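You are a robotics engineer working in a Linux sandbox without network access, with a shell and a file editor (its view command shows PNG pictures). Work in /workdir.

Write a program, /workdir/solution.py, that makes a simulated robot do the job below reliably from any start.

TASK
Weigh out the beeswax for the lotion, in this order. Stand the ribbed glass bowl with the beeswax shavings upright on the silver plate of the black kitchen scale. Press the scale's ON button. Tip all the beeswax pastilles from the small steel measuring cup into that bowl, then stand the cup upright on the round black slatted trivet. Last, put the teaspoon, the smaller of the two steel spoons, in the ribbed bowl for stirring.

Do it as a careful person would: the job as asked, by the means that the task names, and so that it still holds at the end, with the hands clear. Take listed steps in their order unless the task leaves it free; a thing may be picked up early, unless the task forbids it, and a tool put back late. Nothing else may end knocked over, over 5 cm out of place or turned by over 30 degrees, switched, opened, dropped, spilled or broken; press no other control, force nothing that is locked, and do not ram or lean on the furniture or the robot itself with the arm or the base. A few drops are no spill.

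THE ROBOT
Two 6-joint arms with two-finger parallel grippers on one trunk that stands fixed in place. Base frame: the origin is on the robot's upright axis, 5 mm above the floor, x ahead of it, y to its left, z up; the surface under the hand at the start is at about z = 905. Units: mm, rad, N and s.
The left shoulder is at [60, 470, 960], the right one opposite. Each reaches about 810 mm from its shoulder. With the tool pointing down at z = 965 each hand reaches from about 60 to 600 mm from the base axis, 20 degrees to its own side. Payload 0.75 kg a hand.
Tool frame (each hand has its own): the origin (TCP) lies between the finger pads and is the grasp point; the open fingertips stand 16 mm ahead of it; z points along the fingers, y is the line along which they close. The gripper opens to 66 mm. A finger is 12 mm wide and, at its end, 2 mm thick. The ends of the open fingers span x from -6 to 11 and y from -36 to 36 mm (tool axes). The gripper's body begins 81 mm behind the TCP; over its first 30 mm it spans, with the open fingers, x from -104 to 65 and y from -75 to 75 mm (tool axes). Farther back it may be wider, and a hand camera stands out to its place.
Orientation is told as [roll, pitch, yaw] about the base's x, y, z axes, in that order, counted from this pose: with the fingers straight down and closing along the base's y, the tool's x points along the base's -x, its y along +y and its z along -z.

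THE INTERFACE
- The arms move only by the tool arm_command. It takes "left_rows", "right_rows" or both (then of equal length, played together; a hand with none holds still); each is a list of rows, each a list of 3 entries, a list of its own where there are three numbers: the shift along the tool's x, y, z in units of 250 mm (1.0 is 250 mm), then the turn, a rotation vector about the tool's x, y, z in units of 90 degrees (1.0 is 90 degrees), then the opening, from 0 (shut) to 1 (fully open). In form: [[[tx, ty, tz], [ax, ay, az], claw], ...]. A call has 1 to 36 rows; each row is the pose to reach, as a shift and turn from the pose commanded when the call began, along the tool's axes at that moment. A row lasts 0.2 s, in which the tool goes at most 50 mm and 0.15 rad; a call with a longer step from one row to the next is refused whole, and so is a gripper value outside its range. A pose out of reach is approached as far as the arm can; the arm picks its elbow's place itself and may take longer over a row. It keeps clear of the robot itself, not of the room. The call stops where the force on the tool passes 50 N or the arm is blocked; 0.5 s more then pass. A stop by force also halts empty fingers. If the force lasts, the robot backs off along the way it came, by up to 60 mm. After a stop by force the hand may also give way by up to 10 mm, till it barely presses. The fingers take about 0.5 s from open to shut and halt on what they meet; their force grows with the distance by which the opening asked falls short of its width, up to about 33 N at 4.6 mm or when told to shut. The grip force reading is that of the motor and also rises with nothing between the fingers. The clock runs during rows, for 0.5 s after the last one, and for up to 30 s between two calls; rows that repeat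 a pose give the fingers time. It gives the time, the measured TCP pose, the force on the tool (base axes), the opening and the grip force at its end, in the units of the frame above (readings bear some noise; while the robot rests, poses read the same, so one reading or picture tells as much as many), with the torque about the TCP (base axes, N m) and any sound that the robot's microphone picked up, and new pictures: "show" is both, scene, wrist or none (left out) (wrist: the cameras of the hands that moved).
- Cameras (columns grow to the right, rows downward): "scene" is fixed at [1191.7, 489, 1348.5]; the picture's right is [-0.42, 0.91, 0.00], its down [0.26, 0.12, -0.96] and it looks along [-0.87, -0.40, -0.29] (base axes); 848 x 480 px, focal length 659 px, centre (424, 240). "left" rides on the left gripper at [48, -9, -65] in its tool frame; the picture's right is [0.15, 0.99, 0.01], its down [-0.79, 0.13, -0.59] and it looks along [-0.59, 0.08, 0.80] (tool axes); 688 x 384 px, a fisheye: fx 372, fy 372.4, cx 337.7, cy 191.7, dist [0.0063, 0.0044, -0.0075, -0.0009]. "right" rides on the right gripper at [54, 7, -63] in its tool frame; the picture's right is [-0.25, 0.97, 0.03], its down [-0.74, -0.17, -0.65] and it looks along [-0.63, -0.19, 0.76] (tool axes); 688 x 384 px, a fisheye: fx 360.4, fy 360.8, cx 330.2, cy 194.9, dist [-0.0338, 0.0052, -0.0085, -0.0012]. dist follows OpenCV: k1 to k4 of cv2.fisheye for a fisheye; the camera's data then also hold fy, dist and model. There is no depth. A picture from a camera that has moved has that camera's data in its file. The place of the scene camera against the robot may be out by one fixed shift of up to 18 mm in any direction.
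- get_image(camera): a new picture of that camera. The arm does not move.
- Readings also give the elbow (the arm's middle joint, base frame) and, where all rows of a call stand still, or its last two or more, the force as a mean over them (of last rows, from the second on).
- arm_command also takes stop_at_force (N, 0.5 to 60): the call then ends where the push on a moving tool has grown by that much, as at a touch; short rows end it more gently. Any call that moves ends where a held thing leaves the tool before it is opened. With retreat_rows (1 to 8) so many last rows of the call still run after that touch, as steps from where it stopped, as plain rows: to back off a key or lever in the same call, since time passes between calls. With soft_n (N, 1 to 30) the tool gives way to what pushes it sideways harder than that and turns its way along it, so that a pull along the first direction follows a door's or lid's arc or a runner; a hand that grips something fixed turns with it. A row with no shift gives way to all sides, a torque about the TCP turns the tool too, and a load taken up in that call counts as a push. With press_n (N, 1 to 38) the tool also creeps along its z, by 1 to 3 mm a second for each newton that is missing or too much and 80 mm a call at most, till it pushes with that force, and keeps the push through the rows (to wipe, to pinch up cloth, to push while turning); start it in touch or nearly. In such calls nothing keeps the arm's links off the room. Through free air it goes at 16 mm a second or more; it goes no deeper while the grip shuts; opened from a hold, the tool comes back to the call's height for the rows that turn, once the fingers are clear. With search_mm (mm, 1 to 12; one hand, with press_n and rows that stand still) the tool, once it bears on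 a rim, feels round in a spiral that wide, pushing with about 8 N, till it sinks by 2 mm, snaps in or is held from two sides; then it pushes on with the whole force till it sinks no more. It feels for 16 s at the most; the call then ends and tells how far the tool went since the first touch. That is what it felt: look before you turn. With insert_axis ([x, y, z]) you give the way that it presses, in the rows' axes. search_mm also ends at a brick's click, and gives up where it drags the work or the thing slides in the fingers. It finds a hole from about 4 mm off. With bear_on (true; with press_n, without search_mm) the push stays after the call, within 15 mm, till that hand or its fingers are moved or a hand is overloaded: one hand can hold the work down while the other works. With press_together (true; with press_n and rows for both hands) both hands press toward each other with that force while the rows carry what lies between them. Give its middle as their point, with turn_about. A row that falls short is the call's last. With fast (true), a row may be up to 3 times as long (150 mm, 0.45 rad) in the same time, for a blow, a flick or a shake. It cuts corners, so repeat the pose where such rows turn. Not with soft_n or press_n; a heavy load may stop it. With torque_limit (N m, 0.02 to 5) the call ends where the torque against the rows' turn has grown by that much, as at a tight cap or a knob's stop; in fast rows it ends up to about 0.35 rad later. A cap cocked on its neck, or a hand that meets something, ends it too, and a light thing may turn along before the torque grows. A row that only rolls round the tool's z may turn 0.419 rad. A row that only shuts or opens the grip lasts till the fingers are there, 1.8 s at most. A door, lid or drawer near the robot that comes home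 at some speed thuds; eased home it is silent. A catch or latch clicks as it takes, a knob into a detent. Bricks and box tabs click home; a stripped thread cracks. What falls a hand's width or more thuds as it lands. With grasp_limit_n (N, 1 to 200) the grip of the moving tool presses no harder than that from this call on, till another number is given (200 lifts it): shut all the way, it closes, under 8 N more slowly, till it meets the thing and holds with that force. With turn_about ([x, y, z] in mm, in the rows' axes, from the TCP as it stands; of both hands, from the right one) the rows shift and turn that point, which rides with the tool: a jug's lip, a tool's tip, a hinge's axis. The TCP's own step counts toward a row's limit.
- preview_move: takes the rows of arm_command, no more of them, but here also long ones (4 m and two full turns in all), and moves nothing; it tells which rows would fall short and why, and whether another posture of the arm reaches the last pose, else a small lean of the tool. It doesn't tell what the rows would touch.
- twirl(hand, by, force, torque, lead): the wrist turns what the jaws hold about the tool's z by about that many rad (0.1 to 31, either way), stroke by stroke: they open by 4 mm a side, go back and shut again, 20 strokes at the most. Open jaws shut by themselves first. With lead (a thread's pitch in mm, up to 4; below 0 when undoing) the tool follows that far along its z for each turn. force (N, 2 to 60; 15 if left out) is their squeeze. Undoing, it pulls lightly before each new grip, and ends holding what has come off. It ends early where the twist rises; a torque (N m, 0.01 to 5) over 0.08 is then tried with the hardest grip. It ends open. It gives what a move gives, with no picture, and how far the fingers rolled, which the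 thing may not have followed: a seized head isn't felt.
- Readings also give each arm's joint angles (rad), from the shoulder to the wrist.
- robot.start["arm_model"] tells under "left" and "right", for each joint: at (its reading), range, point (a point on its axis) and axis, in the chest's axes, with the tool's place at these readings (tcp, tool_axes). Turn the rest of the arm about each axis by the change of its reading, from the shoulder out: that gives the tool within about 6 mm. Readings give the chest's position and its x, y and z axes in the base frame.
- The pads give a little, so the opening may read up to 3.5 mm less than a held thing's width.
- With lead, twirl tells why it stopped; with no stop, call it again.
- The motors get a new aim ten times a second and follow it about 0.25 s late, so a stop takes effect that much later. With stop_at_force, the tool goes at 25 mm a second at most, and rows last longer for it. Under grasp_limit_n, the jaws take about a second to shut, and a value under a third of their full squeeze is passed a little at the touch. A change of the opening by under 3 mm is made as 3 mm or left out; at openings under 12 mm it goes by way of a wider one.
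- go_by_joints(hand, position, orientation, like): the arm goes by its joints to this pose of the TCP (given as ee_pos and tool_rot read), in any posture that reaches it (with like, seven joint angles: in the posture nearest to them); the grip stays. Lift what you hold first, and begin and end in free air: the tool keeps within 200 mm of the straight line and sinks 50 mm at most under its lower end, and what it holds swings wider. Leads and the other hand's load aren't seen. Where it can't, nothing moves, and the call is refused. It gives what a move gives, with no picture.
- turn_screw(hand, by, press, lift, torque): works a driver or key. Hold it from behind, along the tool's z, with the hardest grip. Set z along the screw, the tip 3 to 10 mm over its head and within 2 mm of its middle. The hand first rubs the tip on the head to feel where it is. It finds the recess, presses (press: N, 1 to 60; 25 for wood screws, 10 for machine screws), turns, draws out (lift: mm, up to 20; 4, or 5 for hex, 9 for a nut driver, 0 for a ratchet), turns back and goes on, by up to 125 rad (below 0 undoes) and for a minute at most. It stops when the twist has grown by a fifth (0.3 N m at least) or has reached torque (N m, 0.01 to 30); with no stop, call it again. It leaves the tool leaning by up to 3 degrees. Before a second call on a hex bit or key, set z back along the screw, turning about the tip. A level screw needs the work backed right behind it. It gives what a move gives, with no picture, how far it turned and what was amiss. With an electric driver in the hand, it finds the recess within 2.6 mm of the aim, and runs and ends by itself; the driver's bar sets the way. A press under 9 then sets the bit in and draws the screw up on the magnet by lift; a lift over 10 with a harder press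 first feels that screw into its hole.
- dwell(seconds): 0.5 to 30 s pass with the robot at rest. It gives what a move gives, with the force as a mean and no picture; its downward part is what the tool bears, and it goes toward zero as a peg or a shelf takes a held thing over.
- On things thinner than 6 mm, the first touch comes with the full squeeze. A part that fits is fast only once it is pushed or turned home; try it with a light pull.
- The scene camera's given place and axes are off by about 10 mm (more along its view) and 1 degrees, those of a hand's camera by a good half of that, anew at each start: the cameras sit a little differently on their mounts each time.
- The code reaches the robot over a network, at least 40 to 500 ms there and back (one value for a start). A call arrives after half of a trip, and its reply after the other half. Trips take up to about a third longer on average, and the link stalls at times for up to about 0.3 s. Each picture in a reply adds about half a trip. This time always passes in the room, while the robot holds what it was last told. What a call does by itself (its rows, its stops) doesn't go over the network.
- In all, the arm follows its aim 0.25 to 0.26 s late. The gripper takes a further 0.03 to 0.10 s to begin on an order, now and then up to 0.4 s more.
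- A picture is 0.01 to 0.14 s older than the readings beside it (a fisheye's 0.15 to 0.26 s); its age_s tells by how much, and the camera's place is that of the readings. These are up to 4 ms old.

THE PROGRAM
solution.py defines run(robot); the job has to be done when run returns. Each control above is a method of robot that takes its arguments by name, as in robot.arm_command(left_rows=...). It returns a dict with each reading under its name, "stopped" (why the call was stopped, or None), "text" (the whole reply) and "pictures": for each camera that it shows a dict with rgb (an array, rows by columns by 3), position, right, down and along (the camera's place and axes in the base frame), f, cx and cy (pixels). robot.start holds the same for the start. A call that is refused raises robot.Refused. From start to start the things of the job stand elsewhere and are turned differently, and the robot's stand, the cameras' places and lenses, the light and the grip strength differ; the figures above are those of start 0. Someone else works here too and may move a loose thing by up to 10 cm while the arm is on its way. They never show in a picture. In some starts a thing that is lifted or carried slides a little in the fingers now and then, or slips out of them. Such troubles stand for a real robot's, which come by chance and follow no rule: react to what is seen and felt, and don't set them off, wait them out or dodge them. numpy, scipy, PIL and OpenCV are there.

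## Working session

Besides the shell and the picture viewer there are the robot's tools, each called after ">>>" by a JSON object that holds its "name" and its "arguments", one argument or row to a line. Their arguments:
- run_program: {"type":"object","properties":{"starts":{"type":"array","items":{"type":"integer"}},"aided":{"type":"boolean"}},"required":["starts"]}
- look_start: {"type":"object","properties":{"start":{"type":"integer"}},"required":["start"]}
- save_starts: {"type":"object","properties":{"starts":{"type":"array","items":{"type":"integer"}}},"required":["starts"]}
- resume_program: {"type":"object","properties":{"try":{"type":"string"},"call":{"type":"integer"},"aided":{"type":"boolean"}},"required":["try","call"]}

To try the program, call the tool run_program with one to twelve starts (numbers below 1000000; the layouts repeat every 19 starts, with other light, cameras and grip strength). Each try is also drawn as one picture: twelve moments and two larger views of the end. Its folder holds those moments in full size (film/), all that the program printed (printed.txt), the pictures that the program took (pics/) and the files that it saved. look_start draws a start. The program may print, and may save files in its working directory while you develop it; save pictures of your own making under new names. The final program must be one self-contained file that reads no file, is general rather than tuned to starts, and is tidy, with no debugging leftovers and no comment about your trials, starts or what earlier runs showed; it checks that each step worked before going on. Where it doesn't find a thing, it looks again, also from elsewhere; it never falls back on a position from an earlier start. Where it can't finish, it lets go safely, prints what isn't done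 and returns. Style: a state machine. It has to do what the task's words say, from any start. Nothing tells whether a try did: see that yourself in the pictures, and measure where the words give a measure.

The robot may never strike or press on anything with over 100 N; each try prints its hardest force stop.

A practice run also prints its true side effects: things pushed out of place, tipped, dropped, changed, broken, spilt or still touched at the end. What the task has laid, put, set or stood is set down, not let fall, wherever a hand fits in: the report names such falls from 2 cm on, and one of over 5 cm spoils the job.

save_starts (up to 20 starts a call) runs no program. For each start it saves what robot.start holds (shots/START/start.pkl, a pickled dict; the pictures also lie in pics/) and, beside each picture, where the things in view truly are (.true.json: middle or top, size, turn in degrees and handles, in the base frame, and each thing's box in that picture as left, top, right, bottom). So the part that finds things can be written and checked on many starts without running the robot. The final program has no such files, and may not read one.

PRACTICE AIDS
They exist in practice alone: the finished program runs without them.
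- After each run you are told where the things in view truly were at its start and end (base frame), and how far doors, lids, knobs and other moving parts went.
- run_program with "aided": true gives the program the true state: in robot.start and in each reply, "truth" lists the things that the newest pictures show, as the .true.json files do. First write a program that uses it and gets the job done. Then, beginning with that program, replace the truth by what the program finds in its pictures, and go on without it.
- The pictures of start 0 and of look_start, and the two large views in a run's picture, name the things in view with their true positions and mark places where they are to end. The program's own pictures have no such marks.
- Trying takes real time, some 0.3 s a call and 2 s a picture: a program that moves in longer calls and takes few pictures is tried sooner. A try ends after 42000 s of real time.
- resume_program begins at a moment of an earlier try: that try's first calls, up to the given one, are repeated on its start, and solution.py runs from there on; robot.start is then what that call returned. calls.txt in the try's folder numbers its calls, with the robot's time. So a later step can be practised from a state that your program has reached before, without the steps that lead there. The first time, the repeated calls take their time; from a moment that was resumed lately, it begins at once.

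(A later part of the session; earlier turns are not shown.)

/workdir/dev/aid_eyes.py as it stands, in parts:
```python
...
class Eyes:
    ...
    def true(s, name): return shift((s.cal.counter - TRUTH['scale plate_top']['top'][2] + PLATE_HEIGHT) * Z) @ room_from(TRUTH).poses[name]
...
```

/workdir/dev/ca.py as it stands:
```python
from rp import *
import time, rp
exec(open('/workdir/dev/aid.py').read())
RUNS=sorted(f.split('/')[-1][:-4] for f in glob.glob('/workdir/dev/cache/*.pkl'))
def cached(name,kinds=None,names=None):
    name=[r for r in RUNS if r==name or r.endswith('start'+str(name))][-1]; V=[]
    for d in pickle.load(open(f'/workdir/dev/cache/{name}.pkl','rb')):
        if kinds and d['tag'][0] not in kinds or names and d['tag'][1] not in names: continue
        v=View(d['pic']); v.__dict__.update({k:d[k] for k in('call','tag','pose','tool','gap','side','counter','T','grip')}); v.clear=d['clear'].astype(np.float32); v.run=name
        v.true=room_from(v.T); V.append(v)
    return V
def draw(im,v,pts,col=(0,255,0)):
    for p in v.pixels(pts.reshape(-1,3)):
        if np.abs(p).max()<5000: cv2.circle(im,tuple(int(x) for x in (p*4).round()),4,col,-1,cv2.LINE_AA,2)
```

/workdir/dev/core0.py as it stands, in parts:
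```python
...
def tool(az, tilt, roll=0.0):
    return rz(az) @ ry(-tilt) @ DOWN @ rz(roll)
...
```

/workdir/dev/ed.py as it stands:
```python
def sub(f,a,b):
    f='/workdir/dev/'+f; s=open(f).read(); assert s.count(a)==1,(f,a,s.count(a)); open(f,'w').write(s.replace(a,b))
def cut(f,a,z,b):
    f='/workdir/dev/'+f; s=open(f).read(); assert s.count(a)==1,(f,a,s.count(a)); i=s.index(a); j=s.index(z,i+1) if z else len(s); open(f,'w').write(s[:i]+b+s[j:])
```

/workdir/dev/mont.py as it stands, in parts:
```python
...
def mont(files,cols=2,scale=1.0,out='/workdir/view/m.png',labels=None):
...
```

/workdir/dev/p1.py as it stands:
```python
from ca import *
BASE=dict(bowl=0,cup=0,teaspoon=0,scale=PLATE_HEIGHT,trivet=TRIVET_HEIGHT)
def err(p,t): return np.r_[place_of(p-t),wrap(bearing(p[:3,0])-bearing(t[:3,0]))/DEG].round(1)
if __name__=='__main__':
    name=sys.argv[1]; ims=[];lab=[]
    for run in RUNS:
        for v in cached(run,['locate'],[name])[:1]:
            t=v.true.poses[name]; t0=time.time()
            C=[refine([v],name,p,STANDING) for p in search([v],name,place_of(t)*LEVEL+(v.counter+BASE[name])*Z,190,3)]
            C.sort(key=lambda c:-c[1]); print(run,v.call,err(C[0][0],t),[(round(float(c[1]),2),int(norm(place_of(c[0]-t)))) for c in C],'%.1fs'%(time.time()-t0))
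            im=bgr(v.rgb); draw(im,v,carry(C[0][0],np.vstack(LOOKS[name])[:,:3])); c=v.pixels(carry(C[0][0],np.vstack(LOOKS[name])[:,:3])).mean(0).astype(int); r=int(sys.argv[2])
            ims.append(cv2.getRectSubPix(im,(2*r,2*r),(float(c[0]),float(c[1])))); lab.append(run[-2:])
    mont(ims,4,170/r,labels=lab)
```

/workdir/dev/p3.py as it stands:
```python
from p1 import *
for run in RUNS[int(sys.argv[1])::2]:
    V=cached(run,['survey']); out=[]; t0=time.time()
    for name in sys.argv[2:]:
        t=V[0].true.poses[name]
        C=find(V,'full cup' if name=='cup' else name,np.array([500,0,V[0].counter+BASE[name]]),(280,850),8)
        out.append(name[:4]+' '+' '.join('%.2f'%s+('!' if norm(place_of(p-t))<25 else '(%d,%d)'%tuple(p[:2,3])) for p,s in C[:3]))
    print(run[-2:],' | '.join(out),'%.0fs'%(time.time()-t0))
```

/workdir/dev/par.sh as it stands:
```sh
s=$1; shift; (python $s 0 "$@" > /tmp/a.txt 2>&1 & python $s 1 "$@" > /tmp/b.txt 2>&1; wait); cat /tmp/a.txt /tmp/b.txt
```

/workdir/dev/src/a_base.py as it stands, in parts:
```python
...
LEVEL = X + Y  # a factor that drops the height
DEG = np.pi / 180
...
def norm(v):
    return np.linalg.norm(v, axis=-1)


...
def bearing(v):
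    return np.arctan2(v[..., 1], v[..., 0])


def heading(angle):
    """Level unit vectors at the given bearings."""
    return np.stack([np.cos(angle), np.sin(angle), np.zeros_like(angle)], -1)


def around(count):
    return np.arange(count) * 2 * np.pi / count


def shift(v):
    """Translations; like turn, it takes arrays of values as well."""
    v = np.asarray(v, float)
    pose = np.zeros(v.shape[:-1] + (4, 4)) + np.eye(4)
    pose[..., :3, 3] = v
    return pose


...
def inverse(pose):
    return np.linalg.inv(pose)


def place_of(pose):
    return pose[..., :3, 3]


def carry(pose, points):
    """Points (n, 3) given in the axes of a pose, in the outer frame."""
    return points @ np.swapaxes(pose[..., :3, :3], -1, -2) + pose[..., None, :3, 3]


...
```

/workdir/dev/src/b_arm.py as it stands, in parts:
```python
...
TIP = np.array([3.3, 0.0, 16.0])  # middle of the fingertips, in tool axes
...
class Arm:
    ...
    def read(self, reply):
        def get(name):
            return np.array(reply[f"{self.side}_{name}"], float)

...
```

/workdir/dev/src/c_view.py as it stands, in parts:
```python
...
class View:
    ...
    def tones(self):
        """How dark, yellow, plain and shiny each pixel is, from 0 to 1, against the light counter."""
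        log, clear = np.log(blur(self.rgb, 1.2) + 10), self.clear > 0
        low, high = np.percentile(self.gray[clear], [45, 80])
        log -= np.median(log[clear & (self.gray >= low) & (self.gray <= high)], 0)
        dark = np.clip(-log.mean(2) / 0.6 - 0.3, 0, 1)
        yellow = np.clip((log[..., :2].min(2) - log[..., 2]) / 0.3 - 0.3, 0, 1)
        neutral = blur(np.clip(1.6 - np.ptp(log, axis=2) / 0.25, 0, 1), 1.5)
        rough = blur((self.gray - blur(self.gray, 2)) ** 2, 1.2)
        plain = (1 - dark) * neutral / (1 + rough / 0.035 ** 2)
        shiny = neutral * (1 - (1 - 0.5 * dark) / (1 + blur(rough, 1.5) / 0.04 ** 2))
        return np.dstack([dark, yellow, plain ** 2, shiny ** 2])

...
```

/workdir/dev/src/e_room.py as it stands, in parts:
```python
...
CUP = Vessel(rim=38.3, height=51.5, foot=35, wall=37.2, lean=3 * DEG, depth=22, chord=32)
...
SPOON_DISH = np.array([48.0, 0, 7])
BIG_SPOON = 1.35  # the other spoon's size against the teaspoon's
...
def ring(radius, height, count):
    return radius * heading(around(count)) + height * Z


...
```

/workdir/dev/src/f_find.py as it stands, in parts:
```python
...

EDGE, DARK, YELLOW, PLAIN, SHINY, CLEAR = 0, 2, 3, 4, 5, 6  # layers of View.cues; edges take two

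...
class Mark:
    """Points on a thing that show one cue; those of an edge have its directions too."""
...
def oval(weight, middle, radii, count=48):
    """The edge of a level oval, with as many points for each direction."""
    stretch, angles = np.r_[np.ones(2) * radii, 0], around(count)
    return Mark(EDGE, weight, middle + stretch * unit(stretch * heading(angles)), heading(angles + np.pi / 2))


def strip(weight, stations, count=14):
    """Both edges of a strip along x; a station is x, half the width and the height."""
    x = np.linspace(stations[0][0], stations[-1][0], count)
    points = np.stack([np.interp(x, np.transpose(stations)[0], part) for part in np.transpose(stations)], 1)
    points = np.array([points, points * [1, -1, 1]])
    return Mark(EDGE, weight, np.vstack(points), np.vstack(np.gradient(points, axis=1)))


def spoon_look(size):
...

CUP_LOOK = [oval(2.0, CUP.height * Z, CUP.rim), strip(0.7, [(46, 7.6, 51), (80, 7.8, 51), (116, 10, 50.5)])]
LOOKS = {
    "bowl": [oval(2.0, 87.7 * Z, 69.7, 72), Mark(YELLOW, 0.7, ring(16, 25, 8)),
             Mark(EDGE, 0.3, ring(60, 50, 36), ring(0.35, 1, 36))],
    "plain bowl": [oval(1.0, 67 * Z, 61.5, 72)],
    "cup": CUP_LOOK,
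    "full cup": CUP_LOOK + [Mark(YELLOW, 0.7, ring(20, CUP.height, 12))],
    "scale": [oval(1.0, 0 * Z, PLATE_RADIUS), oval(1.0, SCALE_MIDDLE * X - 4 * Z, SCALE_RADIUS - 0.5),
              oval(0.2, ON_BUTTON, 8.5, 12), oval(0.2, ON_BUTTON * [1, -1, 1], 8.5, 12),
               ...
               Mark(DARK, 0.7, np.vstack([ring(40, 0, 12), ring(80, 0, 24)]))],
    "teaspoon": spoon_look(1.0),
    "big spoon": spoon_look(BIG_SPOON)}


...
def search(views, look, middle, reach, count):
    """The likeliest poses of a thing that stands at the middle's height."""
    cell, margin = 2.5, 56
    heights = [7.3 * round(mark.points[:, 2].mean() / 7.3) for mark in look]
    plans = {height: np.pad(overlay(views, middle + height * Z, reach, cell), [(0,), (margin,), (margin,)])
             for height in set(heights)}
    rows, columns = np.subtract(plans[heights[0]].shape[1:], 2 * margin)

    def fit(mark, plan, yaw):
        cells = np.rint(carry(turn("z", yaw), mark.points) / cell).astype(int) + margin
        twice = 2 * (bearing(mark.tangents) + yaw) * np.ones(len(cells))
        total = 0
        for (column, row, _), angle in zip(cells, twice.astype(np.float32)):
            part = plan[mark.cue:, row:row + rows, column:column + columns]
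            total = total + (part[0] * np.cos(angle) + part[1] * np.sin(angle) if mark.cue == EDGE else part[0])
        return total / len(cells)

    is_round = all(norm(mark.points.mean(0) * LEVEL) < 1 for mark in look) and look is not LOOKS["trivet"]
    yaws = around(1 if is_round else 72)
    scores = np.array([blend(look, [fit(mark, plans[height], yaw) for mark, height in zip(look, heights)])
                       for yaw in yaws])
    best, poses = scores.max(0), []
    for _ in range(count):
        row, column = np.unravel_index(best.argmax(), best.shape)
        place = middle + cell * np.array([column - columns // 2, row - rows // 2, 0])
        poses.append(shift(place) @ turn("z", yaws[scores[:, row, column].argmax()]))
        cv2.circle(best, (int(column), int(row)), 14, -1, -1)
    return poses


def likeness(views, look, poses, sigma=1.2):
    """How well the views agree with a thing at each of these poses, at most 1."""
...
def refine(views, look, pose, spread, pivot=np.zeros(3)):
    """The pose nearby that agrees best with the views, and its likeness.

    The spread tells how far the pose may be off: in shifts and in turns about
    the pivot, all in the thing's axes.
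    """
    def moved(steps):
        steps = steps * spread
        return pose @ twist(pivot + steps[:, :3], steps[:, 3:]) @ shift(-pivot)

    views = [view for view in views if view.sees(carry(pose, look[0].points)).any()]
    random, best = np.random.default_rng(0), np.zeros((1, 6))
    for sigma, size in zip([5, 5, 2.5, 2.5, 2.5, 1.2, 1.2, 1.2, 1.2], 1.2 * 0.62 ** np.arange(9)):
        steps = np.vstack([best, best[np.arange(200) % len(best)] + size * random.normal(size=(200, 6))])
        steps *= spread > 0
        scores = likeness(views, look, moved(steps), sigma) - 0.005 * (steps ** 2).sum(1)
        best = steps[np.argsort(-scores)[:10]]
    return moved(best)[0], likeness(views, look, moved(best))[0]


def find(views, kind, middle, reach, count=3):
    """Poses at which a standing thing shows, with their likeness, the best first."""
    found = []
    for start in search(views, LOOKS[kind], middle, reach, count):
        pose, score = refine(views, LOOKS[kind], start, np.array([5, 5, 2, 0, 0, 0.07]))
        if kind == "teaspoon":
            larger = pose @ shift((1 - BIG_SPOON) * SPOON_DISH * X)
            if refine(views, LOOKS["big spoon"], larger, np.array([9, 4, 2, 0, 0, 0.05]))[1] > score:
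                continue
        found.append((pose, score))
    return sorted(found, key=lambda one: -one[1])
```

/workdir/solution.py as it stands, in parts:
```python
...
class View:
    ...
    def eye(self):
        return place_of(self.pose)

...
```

View /workdir/view/m.png

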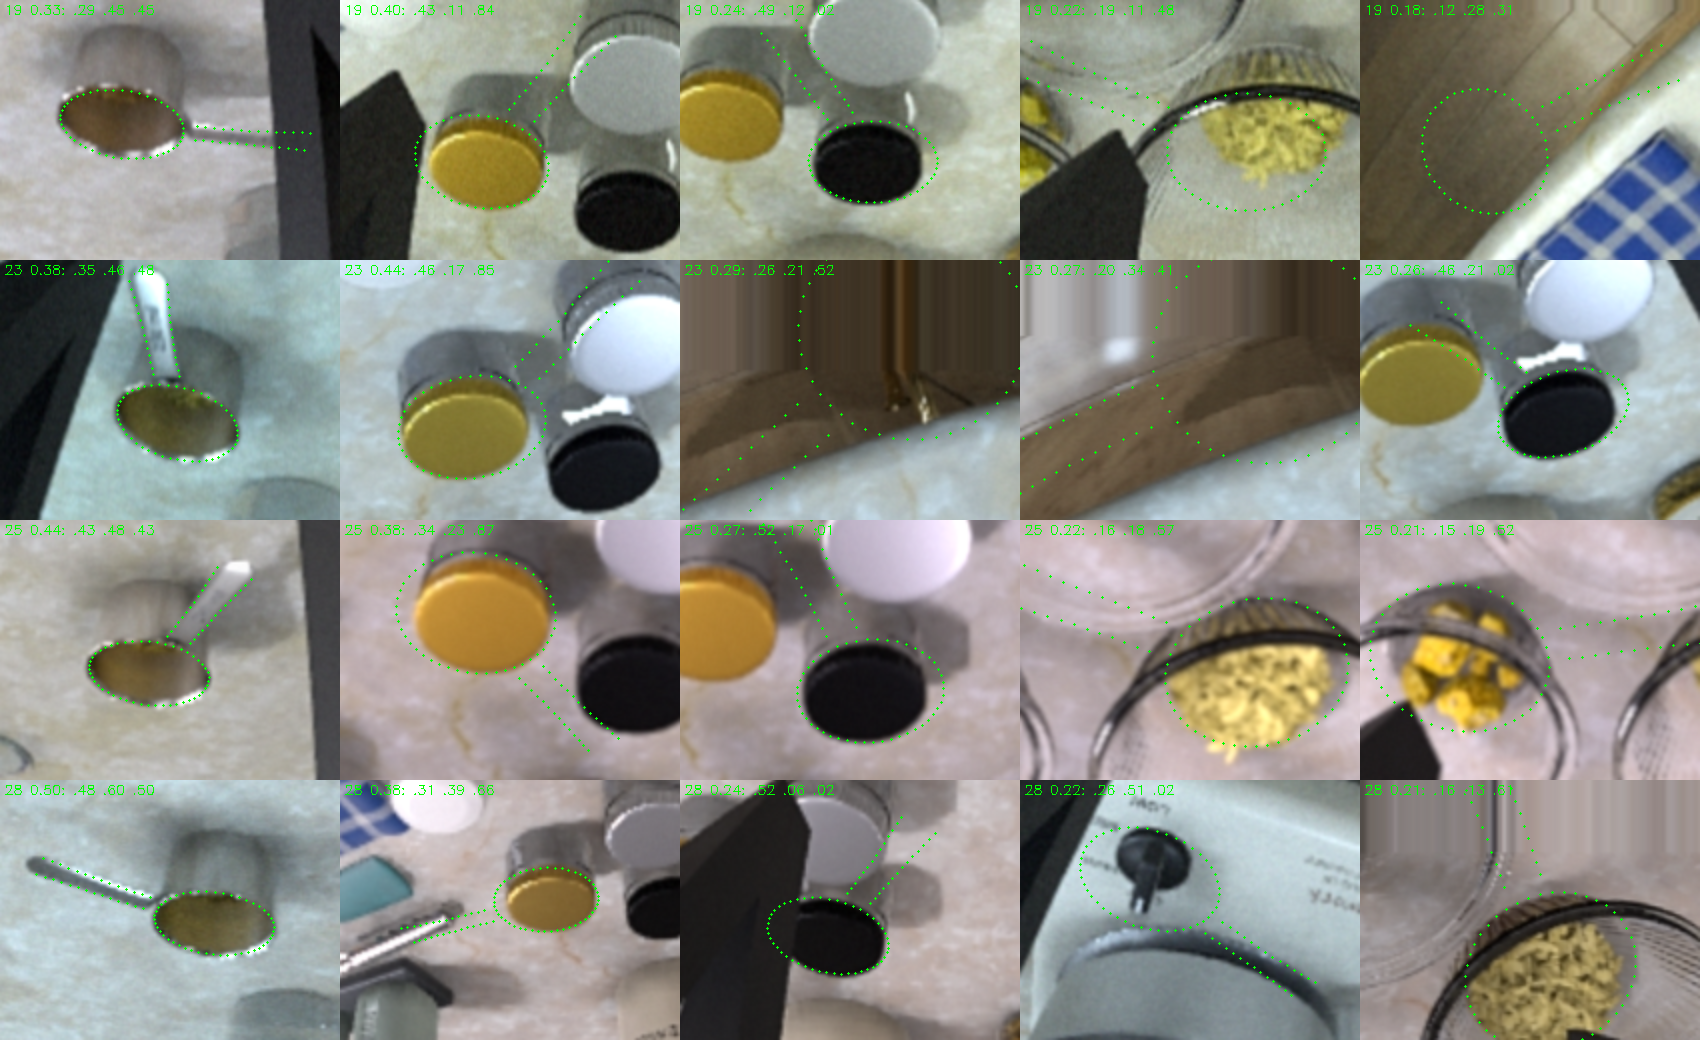

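```bash
cd /workdir/dev && python - <<'E'
from ed import *
f='src/f_find.py'
sub(f,'''    "full cup": CUP_LOOK + [Mark(YELLOW, 0.7, ring(20, CUP.height, 12))],
''','''    "full cup": CUP_LOOK + [Mark(YELLOW, 0.6, ring(20, CUP.height, 12))],
''')
sub(f,'strip(0.7, [(46, 7.6','strip(1.0, [(46, 7.6')
sub(f,'''    "teaspoon": spoon_look(1.0),
    "big spoon": spoon_look(BIG_SPOON)}
''','''    "teaspoon": spoon_look(1.0)}
# What a thing might be mistaken for, and where that would lie in the thing's axes.
JAR_LID = ([oval(1.0, 53 * Z, 33)], np.eye(4))
RIVALS = {"cup": JAR_LID, "full cup": JAR_LID, "bowl": (LOOKS["plain bowl"], np.eye(4)),
          "teaspoon": (spoon_look(BIG_SPOON), shift((1 - BIG_SPOON) * SPOON_DISH * X))}
STANDING = np.array([5, 5, 2, 0, 0, 0.07])  # how far off a standing thing's rough pose may be
''')
cut(f,'        pose, score = refine(views, LOOKS[kind], start','    return sorted','''        pose, score = refine(views, LOOKS[kind], start, STANDING)
        rival, place = RIVALS.get(kind, (None, None))
        if not rival or refine(views, rival, pose @ place, STANDING * [2, 1, 1, 1, 1, 1])[1] < score:
            found.append((pose, score))
''')
sub(f,'heights = [7.3 * round(mark.points[:, 2].mean() / 7.3) for mark in look]','heights = [round(mark.points[:, 2].mean()) for mark in look]')
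sub(f,'''    is_round = all(norm(mark.points.mean(0) * LEVEL) < 1 for mark in look) and look is not LOOKS["trivet"]
    yaws = around(1 if is_round else 72)
''','''    yaws = around(72)
''')
E
sh par.sh p3.py cup bowl
cat > q5.py <<'E'
from p1 import *
name=sys.argv[2]; ims=[];lab=[]
TN=dict(bowl='ribbed glass bowl', cup='measuring cup', teaspoon='teaspoon')
for run in RUNS[int(sys.argv[1])::2]:
    for v in cached(run,['held'],[name])[:2]:
        p0=v.tool@inverse(v.grip); c = dict(bowl=45 * Z, cup=26 * Z + 43.5 * X, teaspoon=7 * Z)[name]
        sp=dict(bowl=[2,2,2,.06,.06,.04],cup=[2,2,2,.12,.12,.15],teaspoon=[3,1,1,0,.08,.02])[name]
        p,s=refine([v],LOOKS[name],p0,np.array(sp),place_of(v.grip@shift(TIP)))
        t=np.array(v.T[TN[name]]['centre'])+(v.counter-v.true.counter)*Z
        print(run[-2:],v.call,'slant %2.0f'%(np.arccos(-v.tool[2,2])/DEG),'before',(place_of(p0@shift(c))-t).round(),'after',(place_of(p@shift(c))-t).round(),'tilt %.0f/%s'%(np.arccos(p[2,2])/DEG,v.T[TN[name]].get('tilt')),'%.2f'%s)
E
sh par.sh q5.py bowl
```

```text
20 cup 0.45! 0.22(490,-184) 0.21(257,-554) | bowl 0.57! 0.15(650,-695) 8s
31 cup 0.48! 0.19(423,-79) | bowl 0.55! 0.53! 0.16(556,-547) 9s
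21 cup 0.41! 0.18(274,687) | bowl 0.54! 0.43! 0.17(602,-643) 8s
23 cup 0.39! 0.27(286,-460) 0.22(292,-552) | bowl 0.44! 8s
25 cup 0.44! 0.21(450,-73) | bowl 0.60! 0.52! 0.44! 8s
28 cup 0.51! 0.20(502,-220) 0.15(275,-725) | bowl 0.62! 0.61! 0.57! 8s
27 cup 0.57! 0.30(288,-417) 0.24(301,-479) | bowl 0.59! 0.21(408,-117) 0.14(576,588) 9s
19 cup 0.33! 0.28(273,-554) 0.19(516,-147) | bowl 0.45! 0.32! 0.16(663,-644) 9s
22 cup 0.41! 0.24(235,735) | bowl 0.53! 0.17(601,-547) 0.16(668,772) 9s
24 cup 0.48! 0.23(262,-545) 0.21(354,134) | bowl 0.64! 0.54! 0.21(375,101) 8s
26 cup 0.48! 0.20(264,685) 0.18(315,686) | bowl 0.57! 0.44! 8s
20 63 slant 27 before [-3. -8.  2.] after [-2. -2.  2.] tilt 4/5 0.46
20 66 slant 27 before [ 0. -0. -0.] after [-0. -1.  2.] tilt 4/6 0.51
31 63 slant 37 before [-12.   3.  -2.] after [-7.  2. -2.] tilt 3/3 0.48
31 66 slant 37 before [-0. -1.  1.] after [-1.  1. -2.] tilt 3/3 0.50
21 59 slant 55 before [0. 3. 1.] after [ 2.  3. -5.] tilt 7/3 0.41
21 62 slant 55 before [-0.  0.  0.] after [ 1.  3. -5.] tilt 7/3 0.41
23 62 slant 37 before [-8.  2.  3.] after [-5.  2. -3.] tilt 8/5 0.52
23 65 slant 37 before [ 1. -0. -0.] after [ 0.  0. -5.] tilt 7/5 0.51
25 61 slant 41 before [-7. -2.  4.] after [-7. -1.  1.] tilt 8/6 0.37
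25 64 slant 41 before [ 0.  0. -0.] after [ 0. -0.  0.] tilt 8/6 0.32
28 65 slant 24 before [-5. -4.  6.] after [-4. -2.  1.] tilt 7/8 0.49
28 68 slant 24 before [0. 0. 0.] after [ 3.  6. -3.] tilt 5/8 0.52
27 64 slant 16 before [ -2. -10.   3.] after [-0. -4.  0.] tilt 5/6 0.58
27 67 slant 16 before [ 0.  1. -0.] after [ 0.  1. -3.] tilt 2/6 0.53
19 62 slant 32 before [ -0. -11.   6.] after [  1. -11.   4.] tilt 3/5 0.51
19 65 slant 32 before [0. 0. 0.] after [ 0. -1.  0.] tilt 4/5 0.46
22 62 slant 37 before [-8.  5. -3.] after [-7.  4. -5.] tilt 5/3 0.33
22 65 slant 37 before [1. 0. 0.] after [ 7.  2. -5.] tilt 4/3 0.47
24 64 slant 14 before [-1. -4.  3.] after [-3. -3. -3.] tilt 10/7 0.47
24 67 slant 14 before [-0.  1.  0.] after [-0. -2. -6.] tilt 8/7 0.45
26 60 slant 41 before [-9. -4. -1.] after [-7. -3. -0.] tilt 3/3 0.46
26 63 slant 41 before [-0. -0.  1.] after [-2. -1. -0.] tilt 3/3 0.48
```

```bash
cd /workdir/dev && cat > q5.py <<'E'
from p1 import *
name=sys.argv[1]; ims=[];lab=[]
TN=dict(bowl='ribbed glass bowl', cup='measuring cup', teaspoon='teaspoon')
for run in sys.argv[2:]:
    for v in cached(run,['held'],[name]):
        p0=v.tool@inverse(v.grip); c = dict(bowl=45 * Z, cup=26 * Z + 43.5 * X, teaspoon=7 * Z)[name]
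        sp=dict(bowl=[2,2,2,.06,.06,.04],cup=[2,2,2,.12,.12,.15],teaspoon=[3,1,1,0,.08,.02])[name]
        p,s=refine([v],LOOKS[name],p0,np.array(sp),place_of(v.grip@shift(TIP)))
        t=np.array(v.T[TN[name]]['centre'])+(v.counter-v.true.counter)*Z
        im=bgr(v.rgb); pts=np.vstack([m.points for m in LOOKS[name][:2]]); draw(im,v,carry(p0,pts),(0,0,255)); draw(im,v,carry(p,pts)); ims.append(im)
        lab.append(f"{run}:{v.call} {(place_of(p@shift(c))-t).round().astype(int)} tilt {np.arccos(p[2,2])/DEG:.0f}/{v.T[TN[name]].get('tilt')} {s:.2f}")
mont(ims,4,.6,labels=lab)
E
python q5.py cup 28 23 20 21
```

```text
(no output)
```

View /workdir/view/m.png

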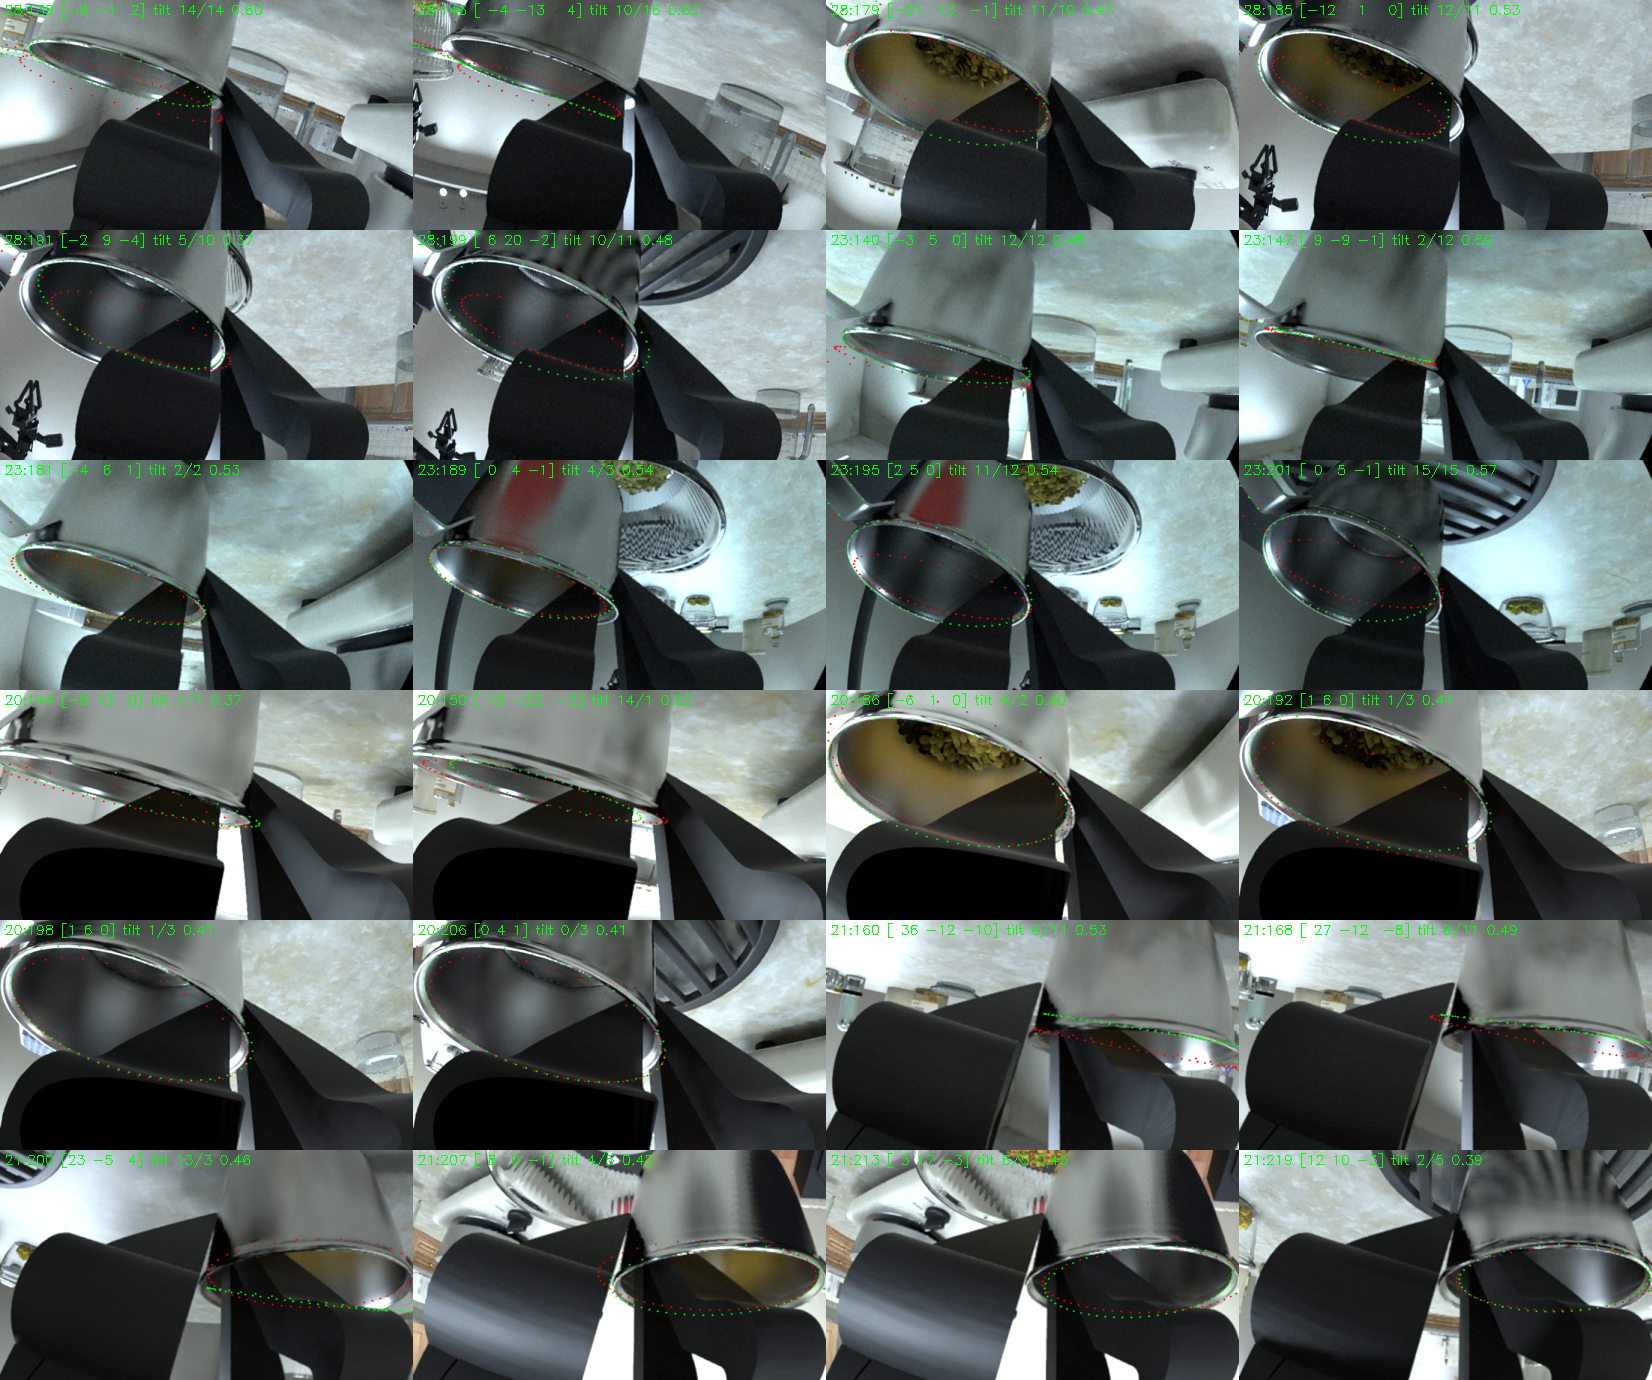

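```bash
cd /workdir/dev && python - <<'E'
from ed import *
f='src/f_find.py'
sub(f,'''CUP_LOOK = [''','''def held_cup_look(eye):
    """The cup as seen from close by: the near rim, the far rim and both outlines of the wall."""
    half = np.arccos(min(CUP.wall / norm(eye * LEVEL), 0.9))
    near, far = (bearing(eye) + np.linspace(*span, 24) for span in ((-half, half), (half, 2 * np.pi - half)))
    up = np.linspace(0.1, 0.85, 10)[:, None]
    walls = [(CUP.foot + up * (CUP.wall - CUP.foot)) * heading(side) + up * CUP.height * Z for side in far[[0, -1]]]
    return [*[Mark(EDGE, weight, 37.5 * heading(arc) + 50.7 * Z, heading(arc + np.pi / 2))
              for weight, arc in ((1.5, near), (1.0, far))], Mark(EDGE, 1.0, np.vstack(walls), Z)]


CUP_LOOK = [''')
sub('q5.py',"p,s=refine([v],LOOKS[name],p0,np.array(sp),place_of(v.grip@shift(TIP)))","L=held_cup_look(place_of(inverse(p0)@v.pose)) if name=='cup' else LOOKS[name]; p,s=refine([v],L,p0,np.array(sp),place_of(v.grip@shift(TIP)))")
sub('q5.py',"LOOKS[name][:2]","L[:3]")
E
python q5.py cup 28 23 20 21
```

```text
(no output)
```

View /workdir/view/m.png

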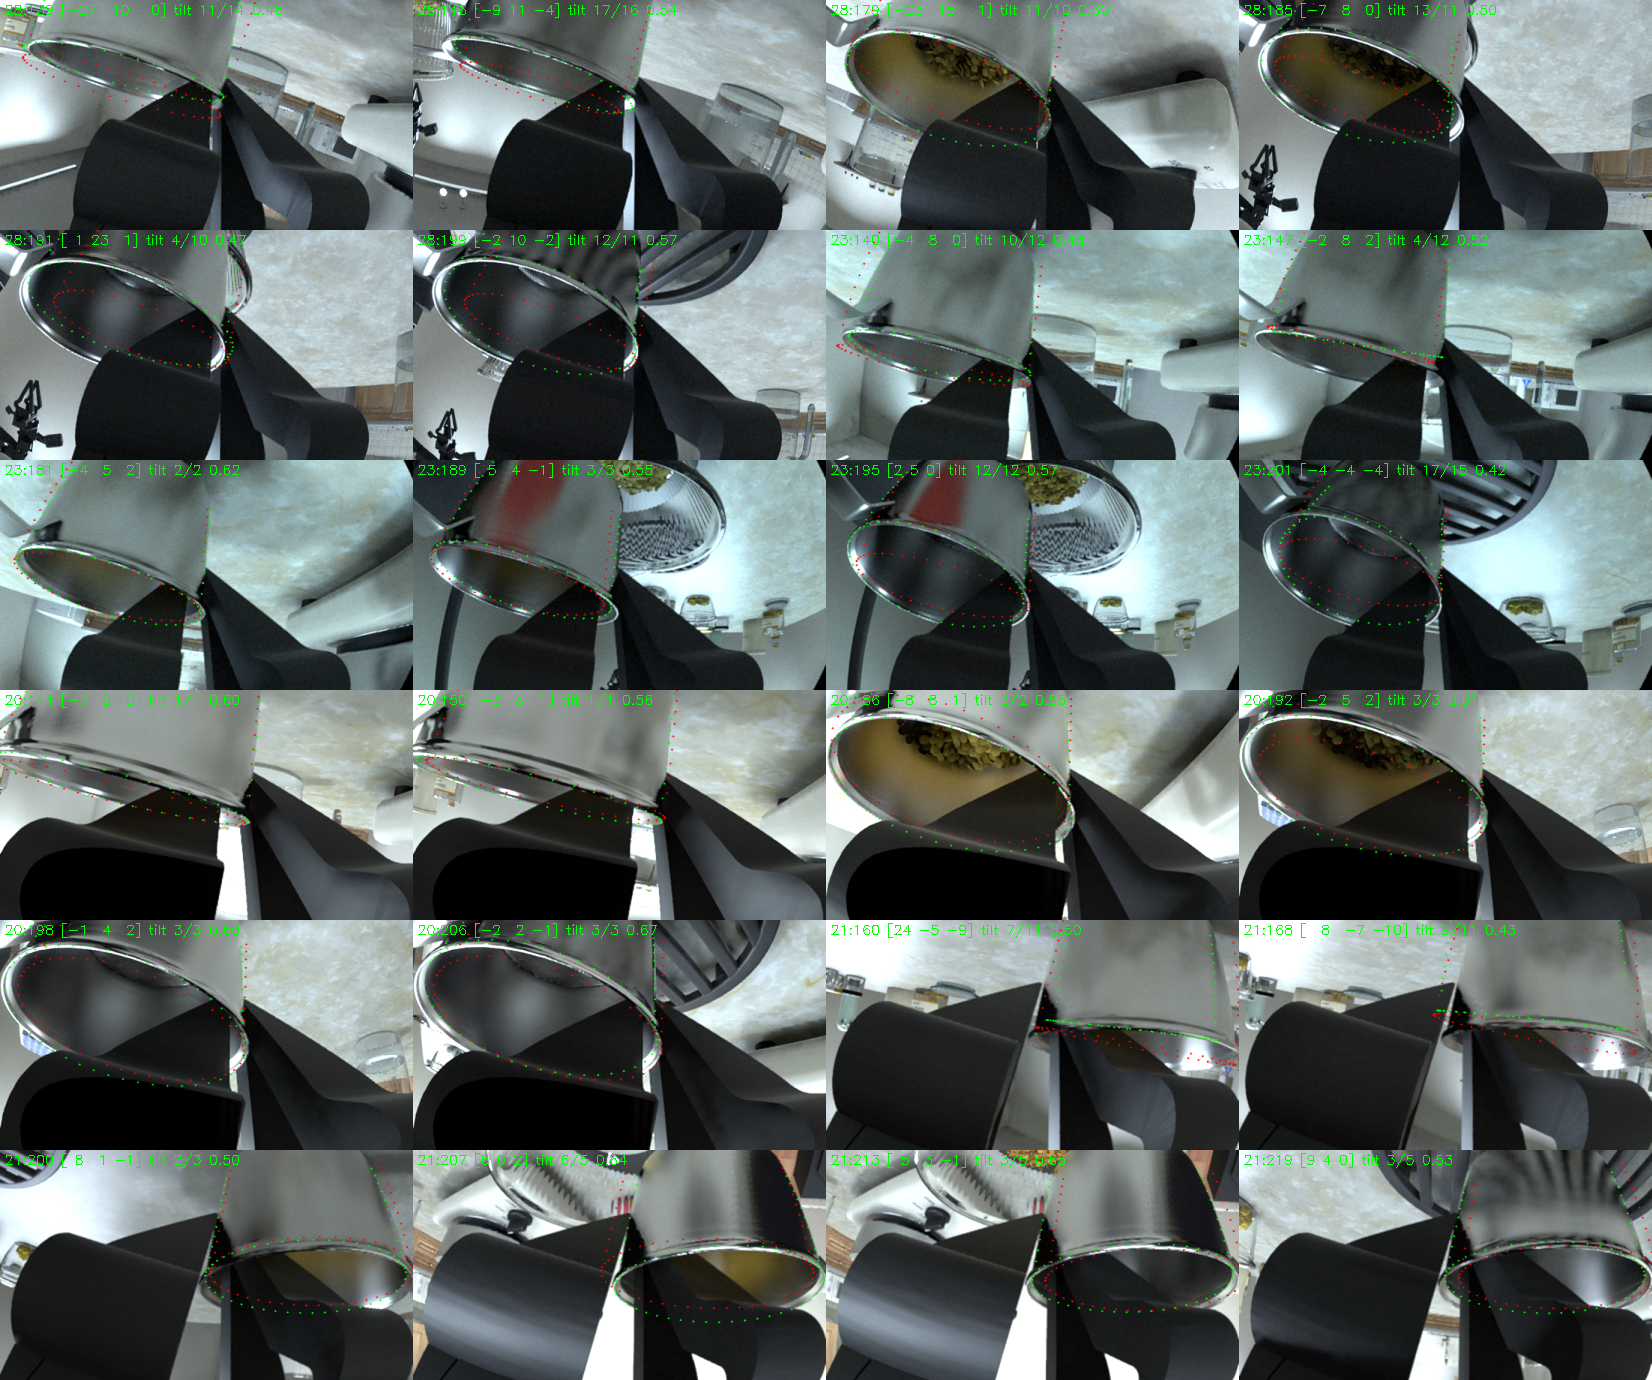

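```bash
cd /workdir/dev && cat > q6.py <<'E'
from p1 import *
name=sys.argv[2]; TN=dict(bowl='ribbed glass bowl', cup='measuring cup', teaspoon='teaspoon'); E=[]; t0=time.time()
for run in RUNS[int(sys.argv[1])::2]:
    out=[]
    for v in cached(run,['held'],[name]):
        p0=v.tool@inverse(v.grip); T=v.T[TN[name]]; c = dict(bowl=45 * Z, cup=26 * Z, teaspoon=7 * Z)[name]
        sp=dict(bowl=[2,2,2,.06,.06,.04],cup=[2,2,2,.12,.12,.15],teaspoon=[3,1,1,0,.08,.02])[name]
        L=held_cup_look(place_of(inverse(p0)@v.pose)) if name=='cup' else LOOKS[name]; p,s=refine([v],L,p0,np.array(sp),place_of(v.grip@shift(TIP)))
        t=np.array(T['centre'])+(v.counter-v.true.counter)*Z-43.5*heading(T['yaw']*DEG)*(name=='cup')
        e=[norm(place_of(p@shift(c))-t),np.arccos(p[2,2])/DEG-T.get('tilt',0),s]; E.append(e); out.append('%d: %.0f %+.0f %.2f'%(v.call,*e))
    if len(sys.argv)>3: print(run[-2:],' | '.join(out))
E=np.array(E); print(len(E),'mean',np.abs(E).mean(0),'max',np.abs(E).max(0),'bad',(np.abs(E[:,1])>3.5).sum(),'%.2fs'%((time.time()-t0)/len(E)))
E
sh par.sh q6.py cup
python - <<'E'
from ed import *
f='src/f_find.py'
cut(f,'    random, best = np.random','def find','''    random, best = np.random.default_rng(0), np.zeros((1, 6))
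    coarse = 8 if any(norm(view.eye - place_of(pose)) < 160 for view in views) else 4
    for sigma, size in zip(np.repeat([coarse, 4, 2, 1.2], 4), 1.2 * 0.72 ** np.arange(16)):
        first, second, third = best[random.integers(len(best), size=(3, 160))]
        steps = np.vstack([best, first + 0.6 * (second - third) + size * random.normal(size=(160, 6))])
        steps *= spread > 0
        scores = likeness(views, look, moved(steps), sigma) - 0.005 * (steps ** 2).sum(1)
        best = steps[np.argsort(-scores)[:20]]
    return moved(best)[0], likeness(views, look, moved(best))[0]


''')
E
sh par.sh q6.py cup
python - <<'E'
from ed import *
f='src/f_find.py'
sub(f,'EDGE, DARK, YELLOW, PLAIN, SHINY, CLEAR = 0, 2, 3, 4, 5, 6','EDGE, DARK, YELLOW, SMOOTH, PLAIN, SHINY, CLEAR = 0, 2, 3, 4, 5, 6, 7')
sub(f,'''Mark(EDGE, 1.0, np.vstack(walls), Z)]''','''
            Mark(EDGE, 1.0, np.vstack(walls), Z), Mark(SMOOTH, 0.5, ring(10, CUP.height, 8))]''')
s=open(f).read().replace(', \n',',\n'); open(f,'w').write(s)
sub('src/c_view.py','''        plain = (1 - dark) * neutral / (1 + rough / 0.035 ** 2)
''','''        smooth = 1 / (1 + rough / 0.035 ** 2)
        plain = (1 - dark) * neutral * smooth
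''')
sub('src/c_view.py','[dark, yellow, plain','[dark, yellow, smooth, plain')
sub('src/c_view.py','yellow, plain and','yellow, smooth, plain and')
E
sh par.sh q6.py cup v;  sh par.sh q6.py bowl;  sh par.sh q6.py teaspoon v
```

```text
34 mean [7.16 1.49 0.55] max [15.41  8.02  0.67] bad 3 0.14s
28 mean [6.92 3.78 0.49] max [17.16 13.1   0.69] bad 11 0.16s
34 mean [7.88 1.57 0.58] max [15.22  7.27  0.7 ] bad 2 0.18s
28 mean [7.58 2.74 0.52] max [17.92 13.88  0.7 ] bad 6 0.17s
20 144: 5 -1 0.49 | 150: 3 +1 0.52 | 186: 7 +2 0.59 | 192: 5 +0 0.65 | 198: 5 +0 0.64 | 206: 3 -1 0.70
31 140: 11 +1 0.56 | 147: 11 -0 0.63 | 153: 6 +2 0.56 | 159: 4 +0 0.49
21 160: 14 -3 0.47 | 168: 8 -3 0.42 | 200: 15 -0 0.53 | 207: 6 -1 0.57 | 213: 7 -1 0.59 | 219: 6 -2 0.48
23 140: 11 -0 0.58 | 147: 6 -8 0.45 | 181: 6 +0 0.63 | 189: 5 +2 0.58 | 195: 10 +1 0.60 | 201: 7 +3 0.45
25 132: 6 +2 0.48 | 140: 5 -0 0.52 | 172: 2 -1 0.55 | 180: 5 -2 0.64 | 186: 5 -2 0.64 | 192: 6 -1 0.57
28 139: 12 -0 0.60 | 146: 6 +1 0.56 | 179: 13 +1 0.60 | 185: 13 +3 0.51 | 191: 10 -1 0.65 | 199: 9 -1 0.62
34 mean [7.48 1.4  0.56] max [14.7   7.95  0.7 ] bad 1 0.19s
27 139: 8 -0 0.64 | 146: 10 -0 0.62 | 177: 8 -1 0.62 | 184: 7 -1 0.61 | 193: 8 -1 0.58 | 221: 10 -1 0.63 | 224: 8 -14 0.41 | 231: 5 -12 0.33
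19 134: 6 +0 0.59 | 141: 5 -4 0.40 | 175: 7 +1 0.61 | 182: 5 -1 0.62 | 188: 4 -1 0.64 | 194: 3 -1 0.61
22 135: 7 +0 0.55 | 142: 4 +3 0.53 | 173: 4 +1 0.50 | 180: 5 +0 0.54 | 186: 4 +2 0.50 | 192: 4 -0 0.48
24 141: 13 -1 0.47 | 148: 11 -8 0.36 | 184: 16 -6 0.48 | 190: 14 +4 0.39 | 196: 14 +9 0.49 | 202: 4 -7 0.39
26 143: 7 +1 0.59 | 150: 9 -1 0.57
28 mean [7.49 2.89 0.53] max [16.34 13.87  0.64] bad 8 0.20s
21 mean [5.29 2.12 0.46] max [9.37 5.14 0.57] bad 5 0.19s
15 mean [5.13 1.4  0.48] max [11.48  3.06  0.59] bad 0 0.19s
20 246: 4 +4 0.40 | 259: 3 +5 0.39
31 196: 5 -4 0.48 | 202: 6 -1 0.44
21 255: 4 +6 0.46 | 259: 5 -3 0.38
23 239: 5 +2 0.45 | 243: 6 +2 0.43
25 229: 3 +1 0.48 | 234: 4 -2 0.44
28 238: 4 +1 0.55 | 243: 11 -12 0.39
12 mean [5.01 3.65 0.44] max [11.09 11.51  0.55] bad 5 0.20s
27 292: 3 -13 0.10 | 298: 7 -4 0.10
19 233: 4 -2 0.52 | 237: 2 -7 0.44
22 230: 2 -0 0.10 | 235: 5 -0 0.10
24 243: 2 -1 0.10 | 247: 4 +0 0.10
26 
8 mean [3.47 3.6  0.2 ] max [ 6.83 13.45  0.52] bad 3 0.08s
```

```bash
cd /workdir/dev && python q5.py cup 24 27
```

```text
(no output)
```

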